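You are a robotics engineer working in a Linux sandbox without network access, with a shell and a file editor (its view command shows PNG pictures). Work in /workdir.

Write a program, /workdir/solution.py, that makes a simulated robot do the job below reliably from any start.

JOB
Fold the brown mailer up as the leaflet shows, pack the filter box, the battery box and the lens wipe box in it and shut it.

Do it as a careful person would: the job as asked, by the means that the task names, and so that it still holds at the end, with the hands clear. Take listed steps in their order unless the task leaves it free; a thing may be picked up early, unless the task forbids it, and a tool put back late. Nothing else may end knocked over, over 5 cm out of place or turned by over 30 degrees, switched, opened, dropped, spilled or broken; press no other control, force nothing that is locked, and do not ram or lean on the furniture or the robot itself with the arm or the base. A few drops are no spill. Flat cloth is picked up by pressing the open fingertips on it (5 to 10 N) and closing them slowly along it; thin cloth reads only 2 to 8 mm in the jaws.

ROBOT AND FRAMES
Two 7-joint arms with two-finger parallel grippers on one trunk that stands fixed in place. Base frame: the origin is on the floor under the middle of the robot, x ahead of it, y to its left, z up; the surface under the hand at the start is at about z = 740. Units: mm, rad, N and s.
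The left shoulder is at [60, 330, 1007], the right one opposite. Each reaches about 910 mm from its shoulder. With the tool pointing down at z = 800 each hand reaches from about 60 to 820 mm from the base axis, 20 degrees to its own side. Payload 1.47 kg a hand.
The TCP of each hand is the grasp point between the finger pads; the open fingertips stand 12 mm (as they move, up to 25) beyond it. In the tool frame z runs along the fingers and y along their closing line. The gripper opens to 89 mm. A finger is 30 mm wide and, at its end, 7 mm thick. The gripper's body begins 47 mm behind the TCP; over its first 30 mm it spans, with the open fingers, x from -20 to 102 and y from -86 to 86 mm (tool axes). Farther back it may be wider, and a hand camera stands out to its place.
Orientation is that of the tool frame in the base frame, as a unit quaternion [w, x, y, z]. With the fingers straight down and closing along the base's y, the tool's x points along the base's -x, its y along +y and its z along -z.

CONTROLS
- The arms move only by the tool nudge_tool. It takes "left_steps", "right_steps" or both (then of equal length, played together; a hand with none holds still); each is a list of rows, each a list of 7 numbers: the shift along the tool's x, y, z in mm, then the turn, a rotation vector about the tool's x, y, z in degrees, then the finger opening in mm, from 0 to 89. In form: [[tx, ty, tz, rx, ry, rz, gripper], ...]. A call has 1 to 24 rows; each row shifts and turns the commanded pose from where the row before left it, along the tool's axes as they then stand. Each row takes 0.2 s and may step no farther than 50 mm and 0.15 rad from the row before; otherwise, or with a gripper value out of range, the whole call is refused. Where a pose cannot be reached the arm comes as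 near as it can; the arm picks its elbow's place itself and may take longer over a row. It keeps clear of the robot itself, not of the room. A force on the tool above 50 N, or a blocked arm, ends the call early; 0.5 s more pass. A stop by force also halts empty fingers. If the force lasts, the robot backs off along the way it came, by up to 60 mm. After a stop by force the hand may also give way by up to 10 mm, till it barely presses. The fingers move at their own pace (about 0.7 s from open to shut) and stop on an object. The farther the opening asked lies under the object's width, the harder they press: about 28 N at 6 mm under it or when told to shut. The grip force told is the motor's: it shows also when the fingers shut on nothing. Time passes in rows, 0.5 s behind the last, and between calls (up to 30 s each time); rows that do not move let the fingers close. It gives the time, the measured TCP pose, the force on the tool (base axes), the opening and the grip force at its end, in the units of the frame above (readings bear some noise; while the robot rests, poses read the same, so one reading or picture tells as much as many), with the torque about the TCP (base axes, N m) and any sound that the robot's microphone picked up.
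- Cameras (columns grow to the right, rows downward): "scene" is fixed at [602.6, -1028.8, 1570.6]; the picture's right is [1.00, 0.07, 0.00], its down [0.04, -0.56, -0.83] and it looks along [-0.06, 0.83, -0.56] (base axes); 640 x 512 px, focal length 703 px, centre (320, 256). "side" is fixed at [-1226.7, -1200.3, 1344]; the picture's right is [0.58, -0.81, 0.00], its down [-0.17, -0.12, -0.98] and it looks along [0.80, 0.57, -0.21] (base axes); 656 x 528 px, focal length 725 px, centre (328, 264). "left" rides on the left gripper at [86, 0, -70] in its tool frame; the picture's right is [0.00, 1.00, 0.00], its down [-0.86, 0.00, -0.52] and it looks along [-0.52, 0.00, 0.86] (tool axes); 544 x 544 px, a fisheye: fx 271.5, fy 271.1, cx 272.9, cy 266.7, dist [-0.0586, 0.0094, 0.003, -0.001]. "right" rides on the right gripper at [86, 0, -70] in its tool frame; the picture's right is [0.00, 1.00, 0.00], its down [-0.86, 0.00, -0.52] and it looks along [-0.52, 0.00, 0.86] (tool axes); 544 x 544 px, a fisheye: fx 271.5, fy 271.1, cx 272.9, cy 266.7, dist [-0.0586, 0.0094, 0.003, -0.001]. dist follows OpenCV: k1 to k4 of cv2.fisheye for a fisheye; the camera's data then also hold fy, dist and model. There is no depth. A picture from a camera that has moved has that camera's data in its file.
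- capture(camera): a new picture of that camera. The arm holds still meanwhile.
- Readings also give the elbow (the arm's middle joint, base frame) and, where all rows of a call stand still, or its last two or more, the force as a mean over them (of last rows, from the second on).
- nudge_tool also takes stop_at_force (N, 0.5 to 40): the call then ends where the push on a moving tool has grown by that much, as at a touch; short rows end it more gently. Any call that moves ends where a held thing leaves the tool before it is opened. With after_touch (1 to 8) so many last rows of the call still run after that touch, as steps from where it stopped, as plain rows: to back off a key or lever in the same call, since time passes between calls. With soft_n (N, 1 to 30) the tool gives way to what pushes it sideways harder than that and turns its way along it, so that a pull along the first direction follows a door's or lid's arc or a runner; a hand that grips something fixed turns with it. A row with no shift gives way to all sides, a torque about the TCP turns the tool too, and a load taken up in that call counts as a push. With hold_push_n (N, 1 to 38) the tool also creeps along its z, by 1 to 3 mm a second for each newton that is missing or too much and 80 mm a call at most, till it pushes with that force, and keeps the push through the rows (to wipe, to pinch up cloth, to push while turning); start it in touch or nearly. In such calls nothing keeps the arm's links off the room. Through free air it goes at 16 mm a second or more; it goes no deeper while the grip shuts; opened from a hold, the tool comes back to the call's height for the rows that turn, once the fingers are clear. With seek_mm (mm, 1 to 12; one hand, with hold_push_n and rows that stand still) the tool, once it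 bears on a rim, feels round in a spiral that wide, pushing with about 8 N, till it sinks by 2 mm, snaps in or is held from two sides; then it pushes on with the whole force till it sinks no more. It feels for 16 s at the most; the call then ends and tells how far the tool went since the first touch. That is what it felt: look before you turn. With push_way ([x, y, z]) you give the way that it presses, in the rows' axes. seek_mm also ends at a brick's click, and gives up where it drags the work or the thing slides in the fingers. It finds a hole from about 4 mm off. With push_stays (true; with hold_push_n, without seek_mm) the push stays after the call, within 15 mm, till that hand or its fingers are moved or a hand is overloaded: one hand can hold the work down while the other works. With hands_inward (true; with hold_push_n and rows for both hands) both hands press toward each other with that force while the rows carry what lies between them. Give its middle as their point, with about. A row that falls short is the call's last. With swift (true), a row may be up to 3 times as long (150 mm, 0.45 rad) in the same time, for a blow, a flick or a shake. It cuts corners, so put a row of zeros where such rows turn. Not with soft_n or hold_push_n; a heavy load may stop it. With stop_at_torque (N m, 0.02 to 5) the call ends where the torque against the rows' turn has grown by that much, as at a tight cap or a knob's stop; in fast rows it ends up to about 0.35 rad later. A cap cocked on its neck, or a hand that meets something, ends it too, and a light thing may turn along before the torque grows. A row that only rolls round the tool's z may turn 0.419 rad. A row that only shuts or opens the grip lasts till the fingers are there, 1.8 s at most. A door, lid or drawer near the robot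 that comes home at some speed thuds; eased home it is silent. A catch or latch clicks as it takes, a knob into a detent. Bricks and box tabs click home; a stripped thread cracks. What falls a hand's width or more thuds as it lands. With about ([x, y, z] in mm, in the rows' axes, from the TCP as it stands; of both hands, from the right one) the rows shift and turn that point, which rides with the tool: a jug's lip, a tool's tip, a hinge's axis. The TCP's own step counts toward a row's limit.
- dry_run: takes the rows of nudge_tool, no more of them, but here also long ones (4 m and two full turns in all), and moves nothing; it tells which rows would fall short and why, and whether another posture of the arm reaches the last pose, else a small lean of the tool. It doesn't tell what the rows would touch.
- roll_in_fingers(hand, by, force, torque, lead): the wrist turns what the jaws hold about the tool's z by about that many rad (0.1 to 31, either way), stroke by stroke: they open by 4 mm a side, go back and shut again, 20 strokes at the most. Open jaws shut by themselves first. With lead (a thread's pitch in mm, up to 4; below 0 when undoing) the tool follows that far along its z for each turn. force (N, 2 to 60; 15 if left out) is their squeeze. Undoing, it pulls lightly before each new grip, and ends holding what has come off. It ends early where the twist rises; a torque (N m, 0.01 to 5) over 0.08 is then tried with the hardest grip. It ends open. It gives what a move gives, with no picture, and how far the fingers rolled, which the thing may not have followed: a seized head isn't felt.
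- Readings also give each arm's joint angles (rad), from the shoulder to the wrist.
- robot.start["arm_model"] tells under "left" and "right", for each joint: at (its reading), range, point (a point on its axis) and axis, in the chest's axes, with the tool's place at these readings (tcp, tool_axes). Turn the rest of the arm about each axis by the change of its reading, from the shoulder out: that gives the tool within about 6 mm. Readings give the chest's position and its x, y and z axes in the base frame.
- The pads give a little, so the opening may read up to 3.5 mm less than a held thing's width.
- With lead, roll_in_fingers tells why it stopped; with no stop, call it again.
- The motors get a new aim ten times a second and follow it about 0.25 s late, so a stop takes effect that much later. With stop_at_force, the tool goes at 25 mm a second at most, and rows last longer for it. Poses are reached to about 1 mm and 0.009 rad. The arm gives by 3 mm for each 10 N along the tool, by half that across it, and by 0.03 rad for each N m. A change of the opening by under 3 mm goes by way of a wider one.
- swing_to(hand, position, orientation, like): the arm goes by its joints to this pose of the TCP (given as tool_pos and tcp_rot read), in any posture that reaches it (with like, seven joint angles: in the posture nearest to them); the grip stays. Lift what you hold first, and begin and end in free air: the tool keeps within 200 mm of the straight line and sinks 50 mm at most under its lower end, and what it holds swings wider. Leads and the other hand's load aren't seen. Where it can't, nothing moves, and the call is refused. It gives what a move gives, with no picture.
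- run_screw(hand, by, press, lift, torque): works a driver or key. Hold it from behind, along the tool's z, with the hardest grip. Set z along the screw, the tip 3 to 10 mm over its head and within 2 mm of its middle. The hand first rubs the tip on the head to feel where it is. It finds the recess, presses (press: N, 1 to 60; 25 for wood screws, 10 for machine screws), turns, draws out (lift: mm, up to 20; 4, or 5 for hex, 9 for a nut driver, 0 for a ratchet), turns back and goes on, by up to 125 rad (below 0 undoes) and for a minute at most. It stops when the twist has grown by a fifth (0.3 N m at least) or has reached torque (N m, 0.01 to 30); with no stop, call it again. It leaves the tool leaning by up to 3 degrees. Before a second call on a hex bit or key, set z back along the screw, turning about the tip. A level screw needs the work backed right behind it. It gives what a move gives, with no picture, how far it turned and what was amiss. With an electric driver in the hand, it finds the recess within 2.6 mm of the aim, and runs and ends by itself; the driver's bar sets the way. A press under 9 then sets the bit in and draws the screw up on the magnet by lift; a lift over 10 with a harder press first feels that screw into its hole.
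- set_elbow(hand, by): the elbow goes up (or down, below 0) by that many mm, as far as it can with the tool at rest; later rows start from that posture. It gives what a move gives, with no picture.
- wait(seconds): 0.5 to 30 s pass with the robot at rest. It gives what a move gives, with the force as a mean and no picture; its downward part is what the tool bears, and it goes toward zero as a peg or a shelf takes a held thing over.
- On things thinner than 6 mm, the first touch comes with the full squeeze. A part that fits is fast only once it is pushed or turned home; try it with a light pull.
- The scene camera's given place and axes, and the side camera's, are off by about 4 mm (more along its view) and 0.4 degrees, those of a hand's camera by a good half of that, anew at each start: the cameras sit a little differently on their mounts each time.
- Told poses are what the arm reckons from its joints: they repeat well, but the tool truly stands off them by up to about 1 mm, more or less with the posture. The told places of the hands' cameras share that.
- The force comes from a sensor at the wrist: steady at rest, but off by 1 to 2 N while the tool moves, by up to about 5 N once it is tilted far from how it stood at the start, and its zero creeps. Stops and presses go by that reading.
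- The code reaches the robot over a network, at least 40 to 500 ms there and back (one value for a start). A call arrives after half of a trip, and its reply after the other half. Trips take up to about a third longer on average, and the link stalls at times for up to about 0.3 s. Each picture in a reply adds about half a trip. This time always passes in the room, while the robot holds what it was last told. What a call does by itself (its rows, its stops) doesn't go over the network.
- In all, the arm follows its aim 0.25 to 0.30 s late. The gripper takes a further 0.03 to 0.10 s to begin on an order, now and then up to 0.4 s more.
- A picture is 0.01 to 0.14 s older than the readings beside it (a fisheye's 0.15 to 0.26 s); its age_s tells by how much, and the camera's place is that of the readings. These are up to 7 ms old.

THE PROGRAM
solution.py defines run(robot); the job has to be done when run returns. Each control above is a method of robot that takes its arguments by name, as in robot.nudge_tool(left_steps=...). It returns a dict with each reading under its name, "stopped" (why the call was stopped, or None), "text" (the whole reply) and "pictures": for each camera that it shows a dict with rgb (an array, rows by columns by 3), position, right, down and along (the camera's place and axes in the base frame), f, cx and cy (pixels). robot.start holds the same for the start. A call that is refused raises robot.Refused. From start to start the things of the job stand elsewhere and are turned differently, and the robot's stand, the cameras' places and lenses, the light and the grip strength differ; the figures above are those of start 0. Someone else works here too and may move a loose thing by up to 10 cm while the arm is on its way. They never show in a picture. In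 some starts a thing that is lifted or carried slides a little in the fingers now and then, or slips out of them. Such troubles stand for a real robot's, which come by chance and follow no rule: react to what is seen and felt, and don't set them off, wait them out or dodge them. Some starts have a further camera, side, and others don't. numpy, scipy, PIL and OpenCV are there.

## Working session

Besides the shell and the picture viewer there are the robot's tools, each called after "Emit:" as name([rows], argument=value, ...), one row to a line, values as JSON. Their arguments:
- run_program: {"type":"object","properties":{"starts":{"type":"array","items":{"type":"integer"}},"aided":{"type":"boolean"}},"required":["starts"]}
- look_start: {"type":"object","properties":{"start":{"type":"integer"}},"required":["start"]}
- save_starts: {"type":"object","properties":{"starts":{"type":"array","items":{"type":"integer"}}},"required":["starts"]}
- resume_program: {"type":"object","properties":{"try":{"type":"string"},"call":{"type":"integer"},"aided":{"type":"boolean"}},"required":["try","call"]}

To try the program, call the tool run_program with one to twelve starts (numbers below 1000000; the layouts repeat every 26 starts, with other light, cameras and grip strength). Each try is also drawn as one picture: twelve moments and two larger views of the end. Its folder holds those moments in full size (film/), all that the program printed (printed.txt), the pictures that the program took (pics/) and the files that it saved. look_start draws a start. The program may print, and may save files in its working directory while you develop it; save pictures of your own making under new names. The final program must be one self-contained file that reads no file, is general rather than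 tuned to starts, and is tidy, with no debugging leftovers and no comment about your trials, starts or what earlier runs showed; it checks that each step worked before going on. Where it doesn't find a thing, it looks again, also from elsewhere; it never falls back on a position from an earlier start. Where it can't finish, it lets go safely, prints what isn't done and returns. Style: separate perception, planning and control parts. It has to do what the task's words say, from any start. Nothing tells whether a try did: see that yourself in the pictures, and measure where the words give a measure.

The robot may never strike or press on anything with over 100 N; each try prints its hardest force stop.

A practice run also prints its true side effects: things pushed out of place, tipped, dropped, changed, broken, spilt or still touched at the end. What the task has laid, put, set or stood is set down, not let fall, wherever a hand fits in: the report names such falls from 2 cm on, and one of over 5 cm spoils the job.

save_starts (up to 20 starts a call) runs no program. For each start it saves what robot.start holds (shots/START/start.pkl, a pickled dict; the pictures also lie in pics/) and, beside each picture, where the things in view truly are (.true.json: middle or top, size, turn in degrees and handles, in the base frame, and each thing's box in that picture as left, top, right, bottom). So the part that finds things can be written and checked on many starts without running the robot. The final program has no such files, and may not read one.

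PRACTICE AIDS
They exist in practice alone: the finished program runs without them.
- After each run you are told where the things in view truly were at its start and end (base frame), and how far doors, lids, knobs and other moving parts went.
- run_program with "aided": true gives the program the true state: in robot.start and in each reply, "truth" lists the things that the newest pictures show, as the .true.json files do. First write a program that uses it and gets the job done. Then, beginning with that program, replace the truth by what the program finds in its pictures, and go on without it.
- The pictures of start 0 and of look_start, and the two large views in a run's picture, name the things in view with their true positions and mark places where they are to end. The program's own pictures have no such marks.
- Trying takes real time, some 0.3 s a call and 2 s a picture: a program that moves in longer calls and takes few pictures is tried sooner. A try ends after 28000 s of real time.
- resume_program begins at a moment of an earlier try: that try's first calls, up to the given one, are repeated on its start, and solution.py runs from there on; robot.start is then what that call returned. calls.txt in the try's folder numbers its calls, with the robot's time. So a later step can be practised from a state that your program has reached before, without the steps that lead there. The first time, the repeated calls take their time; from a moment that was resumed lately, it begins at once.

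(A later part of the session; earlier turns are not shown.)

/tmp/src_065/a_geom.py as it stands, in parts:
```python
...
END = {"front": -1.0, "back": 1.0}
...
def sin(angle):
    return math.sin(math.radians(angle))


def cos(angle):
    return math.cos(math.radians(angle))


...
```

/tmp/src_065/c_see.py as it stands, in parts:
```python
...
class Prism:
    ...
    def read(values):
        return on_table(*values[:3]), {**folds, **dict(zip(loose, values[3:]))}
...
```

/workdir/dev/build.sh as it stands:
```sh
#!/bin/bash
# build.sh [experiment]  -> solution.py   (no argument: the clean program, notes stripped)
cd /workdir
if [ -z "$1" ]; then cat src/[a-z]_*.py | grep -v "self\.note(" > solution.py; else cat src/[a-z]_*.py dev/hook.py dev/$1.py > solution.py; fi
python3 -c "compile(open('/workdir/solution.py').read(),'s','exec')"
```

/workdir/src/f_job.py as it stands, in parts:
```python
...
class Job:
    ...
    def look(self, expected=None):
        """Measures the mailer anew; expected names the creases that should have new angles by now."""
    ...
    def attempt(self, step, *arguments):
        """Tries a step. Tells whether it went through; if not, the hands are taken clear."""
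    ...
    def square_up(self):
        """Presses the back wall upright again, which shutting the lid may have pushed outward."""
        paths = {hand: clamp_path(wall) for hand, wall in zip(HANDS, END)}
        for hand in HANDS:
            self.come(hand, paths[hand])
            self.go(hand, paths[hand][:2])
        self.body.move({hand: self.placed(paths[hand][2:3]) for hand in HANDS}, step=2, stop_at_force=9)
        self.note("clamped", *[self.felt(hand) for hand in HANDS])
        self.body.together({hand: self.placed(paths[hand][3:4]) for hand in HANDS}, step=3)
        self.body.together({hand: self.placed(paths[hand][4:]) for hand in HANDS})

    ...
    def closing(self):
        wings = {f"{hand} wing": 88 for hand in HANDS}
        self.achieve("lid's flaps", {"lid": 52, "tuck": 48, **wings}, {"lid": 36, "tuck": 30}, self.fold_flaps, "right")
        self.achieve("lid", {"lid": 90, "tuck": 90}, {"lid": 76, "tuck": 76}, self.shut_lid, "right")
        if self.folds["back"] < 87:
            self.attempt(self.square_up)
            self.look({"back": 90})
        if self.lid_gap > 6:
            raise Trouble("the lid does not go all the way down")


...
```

```bash
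cd /workdir && python3 - <<'EOF'
p='src/f_job.py'; s=open(p).read()
s=s.replace('''        if self.folds["back"] < 87:
            self.attempt(self.square_up)
            self.look({"back": 90})
''','''        if min(self.folds[wall] for wall in END) < 87:
            self.attempt(self.square_up)
            self.look(dict.fromkeys(END, 90))
''')
s=s.replace('"""Presses the back wall upright again, which shutting the lid may have pushed outward."""','"""Presses the front and the back wall upright again, which shutting the lid may have pushed outward."""')
open(p,'w').write(s)
EOF
cat > dev/sum.py <<'EOF'
import re,sys,glob,math
for d in sorted(glob.glob('/workdir/runs/%s_*'%sys.argv[1]),key=lambda d:int(d.split('start')[1])):
    st={}; ev=[]; t=''
    for l in open(d+'/log.txt'):
        if '|' in l:
            st.update(re.findall(r'(\S+?)=(\S+)',l.split('|')[-1])); t=l.split()[0]
        if '!!' in l or 'leant' in l or 'out of reach' in l or ('force' in l and '>>' in l): ev.append(t+' '+l.strip()[:90])
        if 'clamped' in l: ev.append('clamp')
    pos=''
    try:
        x,y,z,yaw=map(float,re.match(r'(-?\d+),(-?\d+),(-?\d+)_y(-?\d+)',st['~']).groups()); c,s=math.cos(math.radians(yaw)),math.sin(math.radians(yaw))
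        for n in ('fil','bat','len'):
            a,b=map(float,re.match(r'(-?\d+),(-?\d+)',st[n]).groups()); pos+=' %.0f,%.0f'%((a-x)*c+(b-y)*s,-(a-x)*s+(b-y)*c)
    except KeyError: pass
    print(d.split('_')[-1],' '.join(k+st.get(k,'?') for k in ('f','b','lid','tuck','Ltop','Lin','Rtop','Rin')),'|',pos,'|',' ; '.join(ev))
EOF
python3 dev/sum.py 069 | cut -c1-200; dev/build.sh x0
```

```text
start21 f89 b91 lid91 tuck89 Ltop88 Lin92 Rtop87 Rin93 |  -2,-22 -57,19 53,18 | 
start22 f91 b90 lid84 tuck96 Ltop87 Lin93 Rtop87 Rin92 |  -4,-32 -58,13 54,8 | clamp ; 1166.3 >> left hand out of reach, approached as far as the arm can: row 6 (row 6: the arm would m
start78 f91 b90 lid84 tuck96 Ltop88 Lin92 Rtop83 Rin96 |  -4,-33 -60,14 53,13 | 997.1 !! TROUBLE a move was stopped: stopped in row 12 (right hand): the held thing left the too ; 1102.4 !! TROUBLE a m
start79 f90 b90 lid90 tuck90 Ltop88 Lin93 Rtop86 Rin94 |  -5,-29 -60,16 51,16 | 42.6 !! TROUBLE a move was stopped: stopped in row 8 (right hand): the held thing left the tool ; clamp ; 1195.7 >> left
start80 f89 b91 lid90 tuck90 Ltop88 Lin93 Rtop87 Rin93 |  -5,-25 -59,17 52,17 | 
start81 f90 b90 lid90 tuck90 Ltop87 Lin94 Rtop89 Rin92 |  -6,-23 -59,20 53,14 | clamp ; 1103.9 >> left hand out of reach, approached as far as the arm can: row 7 (row 7: the arm would m
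start82 f91 b90 lid90 tuck90 Ltop88 Lin93 Rtop87 Rin93 |  -2,-25 -57,15 54,15 | clamp ; 1245.0 >> left hand out of reach, approached as far as the arm can: row 5 (row 5: the arm would m
start83 f90 b91 lid91 tuck89 Ltop89 Lin91 Rtop87 Rin93 |  -2,-24 -58,22 52,15 | 
start84 f90 b90 lid89 tuck91 Ltop87 Lin94 Rtop86 Rin93 |  -4,-27 -58,16 53,15 | clamp ; 1161.4 >> left hand out of reach, approached as far as the arm can: row 6 (row 6: the arm would m
start85 f91 b90 lid90 tuck90 Ltop87 Lin93 Rtop86 Rin94 |  -2,-26 -58,17 53,14 | clamp ; 1089.2 >> left hand out of reach, approached as far as the arm can: row 6 (row 6: the arm would m
start86 f90 b90 lid89 tuck91 Ltop87 Lin93 Rtop85 Rin95 |  -4,-24 -60,9 52,18 | clamp ; 1206.7 >> left hand out of reach, approached as far as the arm can: row 5 (row 5: the arm would m
start87 f91 b90 lid90 tuck90 Ltop87 Lin93 Rtop90 Rin91 |  -5,-24 -59,19 52,13 | 781.7 !! TROUBLE swing_to was refused: it found no way there; nothing moved ; clamp ; 1165.4 >> left hand out of reach, 
```

Emit:
run_program(starts=[88,89,90,91,92,93,94,95,96,97,98,99], aided=true)

```text
start 88: the program ran to its end; ended at 1178 s after 436 calls; force stops 0; side effects: none; picture: runs/074_start88/film.png
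truly, at the start (base frame, mm): brown mailer middle [514.0, 81.0, 741.0], turned -117.0 degrees; filter box middle [436.0, 343.0, 748.0], turned -174.0 degrees; brown mailer inside top [517.0, 79.0, 743.0], turned -117.0 degrees; battery box middle [519.0, -264.0, 751.0], turned -40.0 degrees; lens wipe box middle [750.0, -253.0, 749.0], turned 94.0 degrees; brown mailer front wall middle [431.0, 123.0, 741.0], turned to 0.0 degrees (shut 90.0, open 0.0); brown mailer left front ear middle [488.0, 232.0, 741.0], turned to -0.0 degrees (shut 90.0, open 0.0); brown mailer right inner wall middle [423.0, -97.0, 741.0], turned to 0.0 degrees (shut 90.0, open 0.0); brown mailer right wall top middle [439.0, -66.0, 741.0], turned to 0.0 degrees (shut 90.0, open 0.0); brown mailer left outer wall middle [573.0, 197.0, 741.0], turned to 0.0 degrees (shut 90.0, open 0.0); brown mailer right front ear middle [376.0, 14.0, 741.0], turned to -0.0 degrees (shut 90.0, open 0.0); brown mailer right outer wall middle [455.0, -35.0, 741.0], turned to 0.0 degrees (shut 90.0, open 0.0); brown mailer left wall top middle [589.0, 228.0, 741.0], turned to 0.0 degrees (shut 90.0, open 0.0); brown mailer right back ear middle [540.0, -70.0, 741.0], turned to 0.0 degrees (shut 90.0, open 0.0); brown mailer left inner wall middle [604.0, 258.0, 741.0], turned to 0.0 degrees (shut 90.0, open 0.0); brown mailer back wall middle [597.0, 38.0, 741.0], turned to -0.0 degrees (shut 90.0, open 0.0)
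truly, at the end (base frame, mm): brown mailer middle [502.0, -33.0, 741.0], turned -89.0 degrees; filter box middle [487.0, -31.0, 751.0], turned 91.0 degrees; battery box middle [519.0, 26.0, 754.0], turned 91.0 degrees; lens wipe box middle [521.0, -85.0, 752.0], turned 92.0 degrees; brown mailer left wall top middle [500.0, 62.0, 805.0], turned to 87.2 degrees (shut 90.0, open 0.0); brown mailer right wall top middle [504.0, -128.0, 805.0], turned to 84.9 degrees (shut 90.0, open 0.0); brown mailer left front ear middle [466.0, 61.0, 771.0], turned to 89.6 degrees (shut 90.0, open 0.0); brown mailer left lid wing middle [501.0, 55.0, 781.0], turned to 87.9 degrees (shut 90.0, open 0.0); brown mailer right lid wing middle [505.0, -121.0, 781.0], turned to 88.1 degrees (shut 90.0, open 0.0); brown mailer lid middle [504.0, -33.0, 804.0], turned to 90.4 degrees (shut 90.0, open 0.0); brown mailer left outer wall middle [500.0, 66.0, 773.0], turned to 89.6 degrees (shut 90.0, open 0.0); brown mailer left inner wall middle [500.0, 59.0, 774.0], turned to 93.2 degrees (shut 90.0, open 0.0); brown mailer right inner wall middle [504.0, -125.0, 774.0], turned to 95.4 degrees (shut 90.0, open 0.0); brown mailer right outer wall middle [504.0, -131.0, 773.0], turned to 89.6 degrees (shut 90.0, open 0.0); brown mailer tuck flap middle [444.0, -34.0, 776.0], turned to 89.3 degrees (shut 90.0, open 0.0); brown mailer front wall middle [441.0, -34.0, 773.0], turned to 90.5 degrees (shut 90.0, open 0.0)
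truly, parts that move: brown mailer front wall turns from 90 (shut) to 0 (open) degrees: 0 at the start, 0 to 135.3 on the way, 90.5 at the end; brown mailer left front ear turns from 90 (shut) to 0 (open) degrees: -0 at the start, -1.4 to 146.3 on the way, 89.6 at the end; brown mailer right inner wall turns from 90 (shut) to 0 (open) degrees: 0 at the start, 0 to 140 on the way, 95.4 at the end; brown mailer right wall top turns from 90 (shut) to 0 (open) degrees: 0 at the start, -2.6 to 88.9 on the way, 84.9 at the end; brown mailer left outer wall turns from 90 (shut) to 0 (open) degrees: 0 at the start, -0.1 to 90.5 on the way, 89.6 at the end; brown mailer right front ear turns from 90 (shut) to 0 (open) degrees: -0 at the start, -0.6 to 145.5 on the way, 89.6 at the end; brown mailer right outer wall turns from 90 (shut) to 0 (open) degrees: 0 at the start, -0.5 to 90.5 on the way, 89.6 at the end; brown mailer left wall top turns from 90 (shut) to 0 (open) degrees: 0 at the start, -2.7 to 89.6 on the way, 87.2 at the end
The mailer is folded, packed and shut.

start 89: the program ran to its end; ended at 1190 s after 431 calls; force stops 0; side effects: none; picture: runs/074_start89/film.png
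truly, at the start (base frame, mm): brown mailer middle [546.0, -112.0, 741.0], turned -87.0 degrees; filter box middle [633.0, 154.0, 748.0], turned 83.0 degrees; brown mailer inside top [550.0, -112.0, 743.0], turned -87.0 degrees; battery box middle [628.0, -424.0, 751.0], turned 40.0 degrees; lens wipe box middle [773.0, -417.0, 749.0], turned -127.0 degrees; brown mailer left front ear middle [448.0, 5.0, 741.0], turned to -0.0 degrees (shut 90.0, open 0.0); brown mailer right inner wall middle [557.0, -311.0, 741.0], turned to 0.0 degrees (shut 90.0, open 0.0); brown mailer left wall top middle [537.0, 53.0, 741.0], turned to 0.0 degrees (shut 90.0, open 0.0); brown mailer left outer wall middle [539.0, 18.0, 741.0], turned to 0.0 degrees (shut 90.0, open 0.0); brown mailer right front ear middle [461.0, -239.0, 741.0], turned to -0.0 degrees (shut 90.0, open 0.0); brown mailer left inner wall middle [535.0, 87.0, 741.0], turned to 0.0 degrees (shut 90.0, open 0.0); brown mailer right wall top middle [555.0, -276.0, 741.0], turned to 0.0 degrees (shut 90.0, open 0.0); brown mailer front wall middle [453.0, -117.0, 741.0], turned to 0.0 degrees (shut 90.0, open 0.0); brown mailer right outer wall middle [553.0, -242.0, 741.0], turned to 0.0 degrees (shut 90.0, open 0.0); brown mailer left back ear middle [631.0, 16.0, 741.0], turned to 0.0 degrees (shut 90.0, open 0.0); brown mailer right back ear middle [645.0, -229.0, 741.0], turned to 0.0 degrees (shut 90.0, open 0.0)
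truly, at the end (base frame, mm): brown mailer middle [557.0, -47.0, 741.0], turned -88.0 degrees; filter box middle [544.0, -43.0, 751.0], turned 92.0 degrees; brown mailer inside top [561.0, -47.0, 743.0], turned -88.0 degrees; battery box middle [573.0, 11.0, 754.0], turned -89.0 degrees; lens wipe box middle [576.0, -99.0, 752.0], turned -86.0 degrees; brown mailer left wall top middle [554.0, 48.0, 805.0], turned to 89.4 degrees (shut 90.0, open 0.0); brown mailer right wall top middle [560.0, -142.0, 805.0], turned to 88.9 degrees (shut 90.0, open 0.0); brown mailer right front ear middle [526.0, -143.0, 772.0], turned to 89.5 degrees (shut 90.0, open 0.0); brown mailer left front ear middle [520.0, 47.0, 772.0], turned to 89.5 degrees (shut 90.0, open 0.0); brown mailer left lid wing middle [555.0, 41.0, 781.0], turned to 87.9 degrees (shut 90.0, open 0.0); brown mailer right lid wing middle [561.0, -135.0, 781.0], turned to 87.9 degrees (shut 90.0, open 0.0); brown mailer lid middle [558.0, -47.0, 804.0], turned to 90.2 degrees (shut 90.0, open 0.0); brown mailer left outer wall middle [554.0, 51.0, 773.0], turned to 89.6 degrees (shut 90.0, open 0.0); brown mailer left inner wall middle [554.0, 45.0, 774.0], turned to 91.0 degrees (shut 90.0, open 0.0); brown mailer right outer wall middle [561.0, -146.0, 773.0], turned to 89.6 degrees (shut 90.0, open 0.0); brown mailer right inner wall middle [560.0, -139.0, 774.0], turned to 91.5 degrees (shut 90.0, open 0.0)
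truly, parts that move: brown mailer left front ear turns from 90 (shut) to 0 (open) degrees: -0 at the start, -2.1 to 147.6 on the way, 89.5 at the end; brown mailer right inner wall turns from 90 (shut) to 0 (open) degrees: 0 at the start, 0 to 140.1 on the way, 91.5 at the end; brown mailer left wall top turns from 90 (shut) to 0 (open) degrees: 0 at the start, -2.1 to 91.8 on the way, 89.4 at the end; brown mailer left outer wall turns from 90 (shut) to 0 (open) degrees: 0 at the start, 0 to 90.5 on the way, 89.6 at the end; brown mailer right front ear turns from 90 (shut) to 0 (open) degrees: -0 at the start, -0.6 to 148.6 on the way, 89.5 at the end; brown mailer left inner wall turns from 90 (shut) to 0 (open) degrees: 0 at the start, 0 to 140.2 on the way, 91 at the end; brown mailer right wall top turns from 90 (shut) to 0 (open) degrees: 0 at the start, -2.4 to 92.4 on the way, 88.9 at the end; brown mailer front wall turns from 90 (shut) to 0 (open) degrees: 0 at the start, -0.1 to 136 on the way, 89.8 at the end
The mailer is folded, packed and shut.

start 90: the program ran to its end; ended at 1163 s after 434 calls; force stops 0; side effects: none; picture: runs/074_start90/film.png
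truly, at the start (base frame, mm): brown mailer middle [462.0, 68.0, 741.0], turned -112.0 degrees; filter box middle [328.0, 298.0, 748.0], turned 148.0 degrees; brown mailer inside top [466.0, 67.0, 743.0], turned -112.0 degrees; battery box middle [396.0, -246.0, 751.0], turned -138.0 degrees; lens wipe box middle [575.0, -305.0, 749.0], turned 16.0 degrees; brown mailer left outer wall middle [510.0, 189.0, 741.0], turned to 0.0 degrees (shut 90.0, open 0.0); brown mailer left wall top middle [523.0, 221.0, 741.0], turned to 0.0 degrees (shut 90.0, open 0.0); brown mailer left back ear middle [593.0, 148.0, 741.0], turned to 0.0 degrees (shut 90.0, open 0.0); brown mailer left inner wall middle [536.0, 253.0, 741.0], turned to 0.0 degrees (shut 90.0, open 0.0); brown mailer left front ear middle [422.0, 216.0, 741.0], turned to -0.0 degrees (shut 90.0, open 0.0); brown mailer back wall middle [549.0, 34.0, 741.0], turned to -0.0 degrees (shut 90.0, open 0.0); brown mailer front wall middle [376.0, 103.0, 741.0], turned to 0.0 degrees (shut 90.0, open 0.0); brown mailer left lid wing middle [675.0, 102.0, 741.0], turned to 0.0 degrees (shut 90.0, open 0.0); brown mailer right lid wing middle [594.0, -103.0, 741.0], turned to 0.0 degrees (shut 90.0, open 0.0); brown mailer lid middle [634.0, 0.0, 741.0], turned to -0.0 degrees (shut 90.0, open 0.0); brown mailer right back ear middle [502.0, -79.0, 741.0], turned to 0.0 degrees (shut 90.0, open 0.0)
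truly, at the end (base frame, mm): brown mailer middle [494.0, -36.0, 741.0], turned -87.0 degrees; filter box middle [480.0, -33.0, 751.0], turned -87.0 degrees; brown mailer inside top [498.0, -36.0, 743.0], turned -87.0 degrees; battery box middle [509.0, 24.0, 754.0], turned -87.0 degrees; lens wipe box middle [512.0, -90.0, 752.0], turned -85.0 degrees; brown mailer left wall top middle [489.0, 59.0, 805.0], turned to 87.7 degrees (shut 90.0, open 0.0); brown mailer right wall top middle [499.0, -131.0, 805.0], turned to 88.3 degrees (shut 90.0, open 0.0); brown mailer left front ear middle [455.0, 57.0, 772.0], turned to 89.5 degrees (shut 90.0, open 0.0); brown mailer left lid wing middle [491.0, 52.0, 781.0], turned to 88.0 degrees (shut 90.0, open 0.0); brown mailer right front ear middle [465.0, -133.0, 772.0], turned to 89.5 degrees (shut 90.0, open 0.0); brown mailer right lid wing middle [500.0, -123.0, 781.0], turned to 88.5 degrees (shut 90.0, open 0.0); brown mailer lid middle [496.0, -36.0, 804.0], turned to 90.9 degrees (shut 90.0, open 0.0); brown mailer left outer wall middle [489.0, 63.0, 773.0], turned to 89.6 degrees (shut 90.0, open 0.0); brown mailer left inner wall middle [489.0, 56.0, 774.0], turned to 92.6 degrees (shut 90.0, open 0.0); brown mailer right outer wall middle [499.0, -134.0, 773.0], turned to 89.6 degrees (shut 90.0, open 0.0); brown mailer right inner wall middle [499.0, -127.0, 774.0], turned to 91.5 degrees (shut 90.0, open 0.0)
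truly, parts that move: brown mailer left outer wall turns from 90 (shut) to 0 (open) degrees: 0 at the start, -0.4 to 90.5 on the way, 89.6 at the end; brown mailer left wall top turns from 90 (shut) to 0 (open) degrees: 0 at the start, -2.5 to 89.3 on the way, 87.7 at the end; brown mailer left back ear turns from 90 (shut) to 0 (open) degrees: 0 at the start, -1.2 to 147.1 on the way, 89.5 at the end; brown mailer left inner wall turns from 90 (shut) to 0 (open) degrees: 0 at the start, 0 to 139.7 on the way, 92.6 at the end; brown mailer left front ear turns from 90 (shut) to 0 (open) degrees: -0 at the start, -1.9 to 148.9 on the way, 89.5 at the end; brown mailer back wall turns from 90 (shut) to 0 (open) degrees: -0 at the start, -0.2 to 136.6 on the way, 89.2 at the end; brown mailer front wall turns from 90 (shut) to 0 (open) degrees: 0 at the start, 0 to 135.9 on the way, 89.6 at the end; brown mailer left lid wing turns from 90 (shut) to 0 (open) degrees: 0 at the start, -0.3 to 88.7 on the way, 88 at the end
The mailer is folded, packed and shut.

start 91: the program ran to its end; ended at 1124 s after 458 calls; force stops 0; side effects: none; picture: runs/074_start91/film.png
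truly, at the start (base frame, mm): brown mailer middle [522.0, -83.0, 741.0], turned -112.0 degrees; filter box middle [486.0, 256.0, 748.0], turned 67.0 degrees; brown mailer inside top [526.0, -84.0, 743.0], turned -112.0 degrees; battery box middle [511.0, -387.0, 751.0], turned -125.0 degrees; lens wipe box middle [501.0, -509.0, 749.0], turned 102.0 degrees; brown mailer left front ear middle [483.0, 65.0, 741.0], turned to -0.0 degrees (shut 90.0, open 0.0); brown mailer left wall top middle [584.0, 70.0, 741.0], turned to 0.0 degrees (shut 90.0, open 0.0); brown mailer left inner wall middle [597.0, 102.0, 741.0], turned to 0.0 degrees (shut 90.0, open 0.0); brown mailer left outer wall middle [571.0, 38.0, 741.0], turned to 0.0 degrees (shut 90.0, open 0.0); brown mailer right inner wall middle [448.0, -267.0, 741.0], turned to 0.0 degrees (shut 90.0, open 0.0); brown mailer right wall top middle [461.0, -235.0, 741.0], turned to 0.0 degrees (shut 90.0, open 0.0); brown mailer right outer wall middle [474.0, -203.0, 741.0], turned to 0.0 degrees (shut 90.0, open 0.0); brown mailer left back ear middle [653.0, -3.0, 741.0], turned to 0.0 degrees (shut 90.0, open 0.0); brown mailer front wall middle [436.0, -48.0, 741.0], turned to 0.0 degrees (shut 90.0, open 0.0); brown mailer right back ear middle [562.0, -230.0, 741.0], turned to 0.0 degrees (shut 90.0, open 0.0); brown mailer right front ear middle [392.0, -162.0, 741.0], turned to -0.0 degrees (shut 90.0, open 0.0)
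truly, at the end (base frame, mm): brown mailer middle [492.0, -115.0, 741.0], turned -87.0 degrees; filter box middle [473.0, -113.0, 751.0], turned 3.0 degrees; brown mailer inside top [496.0, -115.0, 743.0], turned -87.0 degrees; battery box middle [502.0, -56.0, 754.0], turned -87.0 degrees; lens wipe box middle [506.0, -167.0, 752.0], turned -86.0 degrees; brown mailer left wall top middle [486.0, -20.0, 805.0], turned to 88.1 degrees (shut 90.0, open 0.0); brown mailer right wall top middle [497.0, -210.0, 805.0], turned to 88.9 degrees (shut 90.0, open 0.0); brown mailer left front ear middle [453.0, -22.0, 771.0], turned to 89.6 degrees (shut 90.0, open 0.0); brown mailer left lid wing middle [488.0, -27.0, 781.0], turned to 87.9 degrees (shut 90.0, open 0.0); brown mailer right front ear middle [464.0, -212.0, 771.0], turned to 89.6 degrees (shut 90.0, open 0.0); brown mailer right lid wing middle [498.0, -202.0, 781.0], turned to 87.9 degrees (shut 90.0, open 0.0); brown mailer lid middle [494.0, -115.0, 805.0], turned to 90.2 degrees (shut 90.0, open 0.0); brown mailer left outer wall middle [486.0, -16.0, 773.0], turned to 89.6 degrees (shut 90.0, open 0.0); brown mailer left inner wall middle [487.0, -23.0, 774.0], turned to 92.3 degrees (shut 90.0, open 0.0); brown mailer right outer wall middle [498.0, -213.0, 773.0], turned to 89.6 degrees (shut 90.0, open 0.0); brown mailer right inner wall middle [497.0, -207.0, 774.0], turned to 91.5 degrees (shut 90.0, open 0.0)
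truly, parts that move: brown mailer left front ear turns from 90 (shut) to 0 (open) degrees: -0 at the start, -2.1 to 148.3 on the way, 89.6 at the end; brown mailer left wall top turns from 90 (shut) to 0 (open) degrees: 0 at the start, -2.5 to 90.5 on the way, 88.1 at the end; brown mailer left inner wall turns from 90 (shut) to 0 (open) degrees: 0 at the start, 0 to 140.4 on the way, 92.3 at the end; brown mailer left outer wall turns from 90 (shut) to 0 (open) degrees: 0 at the start, -0.1 to 90.5 on the way, 89.6 at the end; brown mailer right inner wall turns from 90 (shut) to 0 (open) degrees: 0 at the start, 0 to 139.1 on the way, 91.5 at the end; brown mailer right wall top turns from 90 (shut) to 0 (open) degrees: 0 at the start, -2.6 to 92.4 on the way, 88.9 at the end; brown mailer right outer wall turns from 90 (shut) to 0 (open) degrees: 0 at the start, 0 to 90.5 on the way, 89.6 at the end; brown mailer left back ear turns from 90 (shut) to 0 (open) degrees: 0 at the start, -1.3 to 143.9 on the way, 89.5 at the end
The mailer is folded, packed and shut.

start 92: the program ran to its end; ended at 1095 s after 439 calls; force stops 0; side effects: none; picture: runs/074_start92/film.png
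truly, at the start (base frame, mm): brown mailer middle [557.0, 185.0, 741.0], turned -106.0 degrees; filter box middle [633.0, 482.0, 748.0], turned 34.0 degrees; brown mailer inside top [561.0, 184.0, 743.0], turned -106.0 degrees; battery box middle [505.0, -116.0, 751.0], turned 173.0 degrees; lens wipe box middle [640.0, -185.0, 749.0], turned 120.0 degrees; brown mailer right inner wall middle [503.0, -6.0, 741.0], turned to 0.0 degrees (shut 90.0, open 0.0); brown mailer right wall top middle [513.0, 27.0, 741.0], turned to 0.0 degrees (shut 90.0, open 0.0); brown mailer front wall middle [468.0, 211.0, 741.0], turned to 0.0 degrees (shut 90.0, open 0.0); brown mailer right outer wall middle [522.0, 60.0, 741.0], turned to 0.0 degrees (shut 90.0, open 0.0); brown mailer right back ear middle [612.0, 43.0, 741.0], turned to 0.0 degrees (shut 90.0, open 0.0); brown mailer right front ear middle [436.0, 93.0, 741.0], turned to -0.0 degrees (shut 90.0, open 0.0); brown mailer left front ear middle [502.0, 328.0, 741.0], turned to -0.0 degrees (shut 90.0, open 0.0); brown mailer left outer wall middle [593.0, 311.0, 741.0], turned to 0.0 degrees (shut 90.0, open 0.0); brown mailer right lid wing middle [706.0, 29.0, 741.0], turned to 0.0 degrees (shut 90.0, open 0.0); brown mailer left wall top middle [602.0, 344.0, 741.0], turned to 0.0 degrees (shut 90.0, open 0.0); brown mailer back wall middle [647.0, 160.0, 741.0], turned to -0.0 degrees (shut 90.0, open 0.0)
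truly, at the end (base frame, mm): brown mailer middle [509.0, -32.0, 741.0], turned -85.0 degrees; filter box middle [496.0, -32.0, 751.0], turned 95.0 degrees; battery box middle [520.0, 25.0, 754.0], turned 95.0 degrees; lens wipe box middle [531.0, -85.0, 752.0], turned 97.0 degrees; brown mailer left wall top middle [500.0, 62.0, 805.0], turned to 86.0 degrees (shut 90.0, open 0.0); brown mailer right wall top middle [517.0, -127.0, 805.0], turned to 87.8 degrees (shut 90.0, open 0.0); brown mailer left front ear middle [466.0, 59.0, 772.0], turned to 89.5 degrees (shut 90.0, open 0.0); brown mailer left lid wing middle [502.0, 55.0, 781.0], turned to 87.9 degrees (shut 90.0, open 0.0); brown mailer left outer wall middle [500.0, 66.0, 773.0], turned to 89.6 degrees (shut 90.0, open 0.0); brown mailer left inner wall middle [500.0, 59.0, 774.0], turned to 94.3 degrees (shut 90.0, open 0.0); brown mailer lid middle [511.0, -32.0, 804.0], turned to 91.3 degrees (shut 90.0, open 0.0); brown mailer right lid wing middle [518.0, -120.0, 781.0], turned to 88.5 degrees (shut 90.0, open 0.0); brown mailer right inner wall middle [517.0, -124.0, 774.0], turned to 92.0 degrees (shut 90.0, open 0.0); brown mailer right outer wall middle [518.0, -131.0, 773.0], turned to 89.6 degrees (shut 90.0, open 0.0); brown mailer tuck flap middle [451.0, -38.0, 775.0], turned to 88.1 degrees (shut 90.0, open 0.0); brown mailer front wall middle [447.0, -38.0, 773.0], turned to 89.0 degrees (shut 90.0, open 0.0)
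truly, parts that move: brown mailer right inner wall turns from 90 (shut) to 0 (open) degrees: 0 at the start, 0 to 138.9 on the way, 92 at the end; brown mailer right wall top turns from 90 (shut) to 0 (open) degrees: 0 at the start, -2.4 to 90.9 on the way, 87.8 at the end; brown mailer front wall turns from 90 (shut) to 0 (open) degrees: 0 at the start, -0.1 to 136 on the way, 89 at the end; brown mailer right outer wall turns from 90 (shut) to 0 (open) degrees: 0 at the start, -0.6 to 90.5 on the way, 89.6 at the end; brown mailer right back ear turns from 90 (shut) to 0 (open) degrees: 0 at the start, -0.7 to 142.3 on the way, 89.6 at the end; brown mailer right front ear turns from 90 (shut) to 0 (open) degrees: -0 at the start, -0.3 to 144.7 on the way, 89.5 at the end; brown mailer left front ear turns from 90 (shut) to 0 (open) degrees: -0 at the start, -2.1 to 146.7 on the way, 89.5 at the end; brown mailer left outer wall turns from 90 (shut) to 0 (open) degrees: 0 at the start, 0 to 90.5 on the way, 89.6 at the end
The mailer is folded, packed and shut.

start 93: the program ran to its end; ended at 1086 s after 442 calls; force stops 0; side effects: none; picture: runs/074_start93/film.png
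truly, at the start (base frame, mm): brown mailer middle [560.0, 43.0, 741.0], turned -84.0 degrees; filter box middle [518.0, 348.0, 748.0], turned 78.0 degrees; brown mailer inside top [564.0, 44.0, 743.0], turned -84.0 degrees; battery box middle [749.0, -136.0, 751.0], turned 112.0 degrees; lens wipe box middle [714.0, -250.0, 749.0], turned 32.0 degrees; brown mailer left inner wall middle [540.0, 241.0, 741.0], turned to 0.0 degrees (shut 90.0, open 0.0); brown mailer left wall top middle [544.0, 207.0, 741.0], turned to 0.0 degrees (shut 90.0, open 0.0); brown mailer left front ear middle [457.0, 156.0, 741.0], turned to -0.0 degrees (shut 90.0, open 0.0); brown mailer left outer wall middle [547.0, 173.0, 741.0], turned to 0.0 degrees (shut 90.0, open 0.0); brown mailer left back ear middle [639.0, 174.0, 741.0], turned to 0.0 degrees (shut 90.0, open 0.0); brown mailer front wall middle [468.0, 34.0, 741.0], turned to 0.0 degrees (shut 90.0, open 0.0); brown mailer back wall middle [653.0, 53.0, 741.0], turned to -0.0 degrees (shut 90.0, open 0.0); brown mailer left lid wing middle [734.0, 172.0, 741.0], turned to 0.0 degrees (shut 90.0, open 0.0); brown mailer lid middle [744.0, 62.0, 741.0], turned to -0.0 degrees (shut 90.0, open 0.0); brown mailer right front ear middle [481.0, -88.0, 741.0], turned to -0.0 degrees (shut 90.0, open 0.0); brown mailer right outer wall middle [573.0, -86.0, 741.0], turned to 0.0 degrees (shut 90.0, open 0.0)
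truly, at the end (base frame, mm): brown mailer middle [508.0, -29.0, 741.0], turned -84.0 degrees; filter box middle [494.0, -25.0, 751.0], turned 6.0 degrees; brown mailer inside top [512.0, -29.0, 743.0], turned -84.0 degrees; battery box middle [521.0, 31.0, 754.0], turned 96.0 degrees; lens wipe box middle [531.0, -79.0, 752.0], turned 97.0 degrees; brown mailer left wall top middle [498.0, 65.0, 805.0], turned to 90.1 degrees (shut 90.0, open 0.0); brown mailer right wall top middle [518.0, -124.0, 805.0], turned to 89.7 degrees (shut 90.0, open 0.0); brown mailer left front ear middle [463.0, 62.0, 773.0], turned to 89.5 degrees (shut 90.0, open 0.0); brown mailer left lid wing middle [500.0, 58.0, 781.0], turned to 87.9 degrees (shut 90.0, open 0.0); brown mailer right front ear middle [483.0, -127.0, 773.0], turned to 89.5 degrees (shut 90.0, open 0.0); brown mailer lid middle [510.0, -29.0, 804.0], turned to 90.9 degrees (shut 90.0, open 0.0); brown mailer left outer wall middle [498.0, 69.0, 773.0], turned to 89.6 degrees (shut 90.0, open 0.0); brown mailer right lid wing middle [518.0, -116.0, 781.0], turned to 88.0 degrees (shut 90.0, open 0.0); brown mailer left inner wall middle [498.0, 62.0, 773.0], turned to 90.3 degrees (shut 90.0, open 0.0); brown mailer right outer wall middle [518.0, -127.0, 773.0], turned to 89.6 degrees (shut 90.0, open 0.0); brown mailer right inner wall middle [517.0, -121.0, 774.0], turned to 90.6 degrees (shut 90.0, open 0.0)
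truly, parts that move: brown mailer left inner wall turns from 90 (shut) to 0 (open) degrees: 0 at the start, -0.1 to 140.5 on the way, 90.3 at the end; brown mailer left wall top turns from 90 (shut) to 0 (open) degrees: 0 at the start, -2.4 to 92.2 on the way, 90.1 at the end; brown mailer left front ear turns from 90 (shut) to 0 (open) degrees: -0 at the start, -1.9 to 146.9 on the way, 89.5 at the end; brown mailer left outer wall turns from 90 (shut) to 0 (open) degrees: 0 at the start, 0 to 90.5 on the way, 89.6 at the end; brown mailer left back ear turns from 90 (shut) to 0 (open) degrees: 0 at the start, -1.3 to 142.1 on the way, 89.5 at the end; brown mailer front wall turns from 90 (shut) to 0 (open) degrees: 0 at the start, 0 to 135.8 on the way, 87.7 at the end; brown mailer back wall turns from 90 (shut) to 0 (open) degrees: -0 at the start, -0.1 to 136.2 on the way, 89.3 at the end; brown mailer left lid wing turns from 90 (shut) to 0 (open) degrees: 0 at the start, 0 to 89 on the way, 87.9 at the end
The mailer is folded, packed and shut.

start 94: the program ran to its end; ended at 1130 s after 458 calls; force stops 0; side effects: none; picture: runs/074_start94/film.png
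truly, at the start (base frame, mm): brown mailer middle [440.0, 4.0, 741.0], turned -120.0 degrees; filter box middle [575.0, 291.0, 748.0], turned -24.0 degrees; brown mailer inside top [443.0, 2.0, 743.0], turned -120.0 degrees; battery box middle [383.0, -315.0, 751.0], turned 61.0 degrees; lens wipe box middle [599.0, -322.0, 749.0], turned -180.0 degrees; brown mailer left front ear middle [422.0, 155.0, 741.0], turned to -0.0 degrees (shut 90.0, open 0.0); brown mailer left outer wall middle [505.0, 116.0, 741.0], turned to 0.0 degrees (shut 90.0, open 0.0); brown mailer left wall top middle [523.0, 146.0, 741.0], turned to 0.0 degrees (shut 90.0, open 0.0); brown mailer left inner wall middle [540.0, 176.0, 741.0], turned to 0.0 degrees (shut 90.0, open 0.0); brown mailer front wall middle [359.0, 50.0, 741.0], turned to 0.0 degrees (shut 90.0, open 0.0); brown mailer right inner wall middle [339.0, -169.0, 741.0], turned to 0.0 degrees (shut 90.0, open 0.0); brown mailer right wall top middle [357.0, -139.0, 741.0], turned to 0.0 degrees (shut 90.0, open 0.0); brown mailer right back ear middle [457.0, -148.0, 741.0], turned to 0.0 degrees (shut 90.0, open 0.0); brown mailer left back ear middle [580.0, 63.0, 741.0], turned to 0.0 degrees (shut 90.0, open 0.0); brown mailer right outer wall middle [374.0, -109.0, 741.0], turned to 0.0 degrees (shut 90.0, open 0.0); brown mailer right lid wing middle [544.0, -185.0, 741.0], turned to 0.0 degrees (shut 90.0, open 0.0)
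truly, at the end (base frame, mm): brown mailer middle [488.0, -29.0, 741.0], turned -88.0 degrees; brown mailer inside top [492.0, -29.0, 743.0], turned -88.0 degrees; battery box middle [506.0, 32.0, 754.0], turned 92.0 degrees; lens wipe box middle [505.0, -80.0, 752.0], turned -87.0 degrees; brown mailer left wall top middle [484.0, 66.0, 805.0], turned to 86.9 degrees (shut 90.0, open 0.0); brown mailer right wall top middle [492.0, -124.0, 805.0], turned to 86.1 degrees (shut 90.0, open 0.0); brown mailer left front ear middle [451.0, 65.0, 772.0], turned to 89.6 degrees (shut 90.0, open 0.0); brown mailer right front ear middle [458.0, -125.0, 772.0], turned to 89.5 degrees (shut 90.0, open 0.0); brown mailer left lid wing middle [485.0, 59.0, 781.0], turned to 88.0 degrees (shut 90.0, open 0.0); brown mailer right lid wing middle [492.0, -117.0, 781.0], turned to 88.3 degrees (shut 90.0, open 0.0); brown mailer lid middle [489.0, -29.0, 805.0], turned to 89.9 degrees (shut 90.0, open 0.0); brown mailer left outer wall middle [484.0, 69.0, 773.0], turned to 89.6 degrees (shut 90.0, open 0.0); brown mailer left inner wall middle [485.0, 63.0, 774.0], turned to 93.4 degrees (shut 90.0, open 0.0); brown mailer right inner wall middle [492.0, -121.0, 774.0], turned to 93.9 degrees (shut 90.0, open 0.0); brown mailer right outer wall middle [492.0, -127.0, 773.0], turned to 89.6 degrees (shut 90.0, open 0.0); brown mailer tuck flap middle [430.0, -31.0, 776.0], turned to 89.8 degrees (shut 90.0, open 0.0)
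truly, parts that move: brown mailer left front ear turns from 90 (shut) to 0 (open) degrees: -0 at the start, -2.1 to 148.4 on the way, 89.6 at the end; brown mailer left outer wall turns from 90 (shut) to 0 (open) degrees: 0 at the start, 0 to 90.5 on the way, 89.6 at the end; brown mailer left wall top turns from 90 (shut) to 0 (open) degrees: 0 at the start, -2.6 to 89.6 on the way, 86.9 at the end; brown mailer left inner wall turns from 90 (shut) to 0 (open) degrees: 0 at the start, 0 to 140.1 on the way, 93.4 at the end; brown mailer front wall turns from 90 (shut) to 0 (open) degrees: 0 at the start, 0 to 136 on the way, 90.2 at the end; brown mailer right inner wall turns from 90 (shut) to 0 (open) degrees: 0 at the start, 0 to 140.2 on the way, 93.9 at the end; brown mailer right wall top turns from 90 (shut) to 0 (open) degrees: 0 at the start, -2.8 to 90 on the way, 86.1 at the end; brown mailer right back ear turns from 90 (shut) to 0 (open) degrees: 0 at the start, -1 to 143.3 on the way, 89.5 at the end
The mailer is folded, packed and shut.

start 95: the program ran to its end; ended at 1203 s after 457 calls; force stops 0; side effects: none; picture: runs/074_start95/film.png
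truly, at the start (base frame, mm): brown mailer middle [540.0, -9.0, 741.0], turned -103.0 degrees; filter box middle [495.0, 380.0, 748.0], turned -11.0 degrees; brown mailer inside top [544.0, -10.0, 743.0], turned -103.0 degrees; battery box middle [500.0, -328.0, 751.0], turned 167.0 degrees; lens wipe box middle [633.0, -302.0, 749.0], turned 67.0 degrees; brown mailer left inner wall middle [583.0, 185.0, 741.0], turned to 0.0 degrees (shut 90.0, open 0.0); brown mailer left wall top middle [575.0, 152.0, 741.0], turned to 0.0 degrees (shut 90.0, open 0.0); brown mailer left outer wall middle [568.0, 118.0, 741.0], turned to 0.0 degrees (shut 90.0, open 0.0); brown mailer right front ear middle [423.0, -109.0, 741.0], turned to -0.0 degrees (shut 90.0, open 0.0); brown mailer right inner wall middle [496.0, -204.0, 741.0], turned to 0.0 degrees (shut 90.0, open 0.0); brown mailer right wall top middle [504.0, -170.0, 741.0], turned to 0.0 degrees (shut 90.0, open 0.0); brown mailer left front ear middle [477.0, 130.0, 741.0], turned to -0.0 degrees (shut 90.0, open 0.0); brown mailer left back ear middle [656.0, 90.0, 741.0], turned to 0.0 degrees (shut 90.0, open 0.0); brown mailer right outer wall middle [511.0, -136.0, 741.0], turned to 0.0 degrees (shut 90.0, open 0.0); brown mailer right back ear middle [603.0, -149.0, 741.0], turned to 0.0 degrees (shut 90.0, open 0.0); brown mailer front wall middle [449.0, 11.0, 741.0], turned to 0.0 degrees (shut 90.0, open 0.0)
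truly, at the end (base frame, mm): brown mailer middle [517.0, -34.0, 741.0], turned -87.0 degrees; filter box middle [492.0, -31.0, 751.0], turned -87.0 degrees; brown mailer inside top [521.0, -34.0, 743.0], turned -87.0 degrees; battery box middle [528.0, 25.0, 754.0], turned -87.0 degrees; lens wipe box middle [531.0, -87.0, 752.0], turned 94.0 degrees; brown mailer left wall top middle [512.0, 61.0, 804.0], turned to 90.6 degrees (shut 90.0, open 0.0); brown mailer right wall top middle [522.0, -129.0, 805.0], turned to 88.6 degrees (shut 90.0, open 0.0); brown mailer left front ear middle [477.0, 59.0, 772.0], turned to 89.5 degrees (shut 90.0, open 0.0); brown mailer left lid wing middle [513.0, 54.0, 781.0], turned to 87.9 degrees (shut 90.0, open 0.0); brown mailer right front ear middle [488.0, -131.0, 772.0], turned to 89.5 degrees (shut 90.0, open 0.0); brown mailer right lid wing middle [522.0, -121.0, 781.0], turned to 88.5 degrees (shut 90.0, open 0.0); brown mailer lid middle [518.0, -34.0, 804.0], turned to 90.3 degrees (shut 90.0, open 0.0); brown mailer left outer wall middle [511.0, 64.0, 773.0], turned to 89.6 degrees (shut 90.0, open 0.0); brown mailer left inner wall middle [512.0, 58.0, 773.0], turned to 89.8 degrees (shut 90.0, open 0.0); brown mailer right outer wall middle [522.0, -132.0, 773.0], turned to 89.6 degrees (shut 90.0, open 0.0); brown mailer right inner wall middle [522.0, -125.0, 774.0], turned to 91.2 degrees (shut 90.0, open 0.0)
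truly, parts that move: brown mailer left inner wall turns from 90 (shut) to 0 (open) degrees: 0 at the start, 0 to 139.7 on the way, 89.8 at the end; brown mailer left wall top turns from 90 (shut) to 0 (open) degrees: 0 at the start, -2.8 to 92.9 on the way, 90.6 at the end; brown mailer left outer wall turns from 90 (shut) to 0 (open) degrees: 0 at the start, -0.5 to 90.5 on the way, 89.6 at the end; brown mailer right front ear turns from 90 (shut) to 0 (open) degrees: -0 at the start, -0.7 to 146.3 on the way, 89.5 at the end; brown mailer right inner wall turns from 90 (shut) to 0 (open) degrees: 0 at the start, 0 to 140 on the way, 91.2 at the end; brown mailer right wall top turns from 90 (shut) to 0 (open) degrees: 0 at the start, -1.7 to 91.7 on the way, 88.6 at the end; brown mailer left front ear turns from 90 (shut) to 0 (open) degrees: -0 at the start, -2 to 147.3 on the way, 89.5 at the end; brown mailer left back ear turns from 90 (shut) to 0 (open) degrees: 0 at the start, -1.3 to 145.5 on the way, 89.5 at the end
Trying again: a move was stopped: stopped in row 17 (right hand): the held thing left the tool; the commanded pose is now the measured one.
The mailer is folded, packed and shut.

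start 96: the program ran to its end; ended at 1229 s after 435 calls; force stops 0; side effects: none; picture: runs/074_start96/film.png
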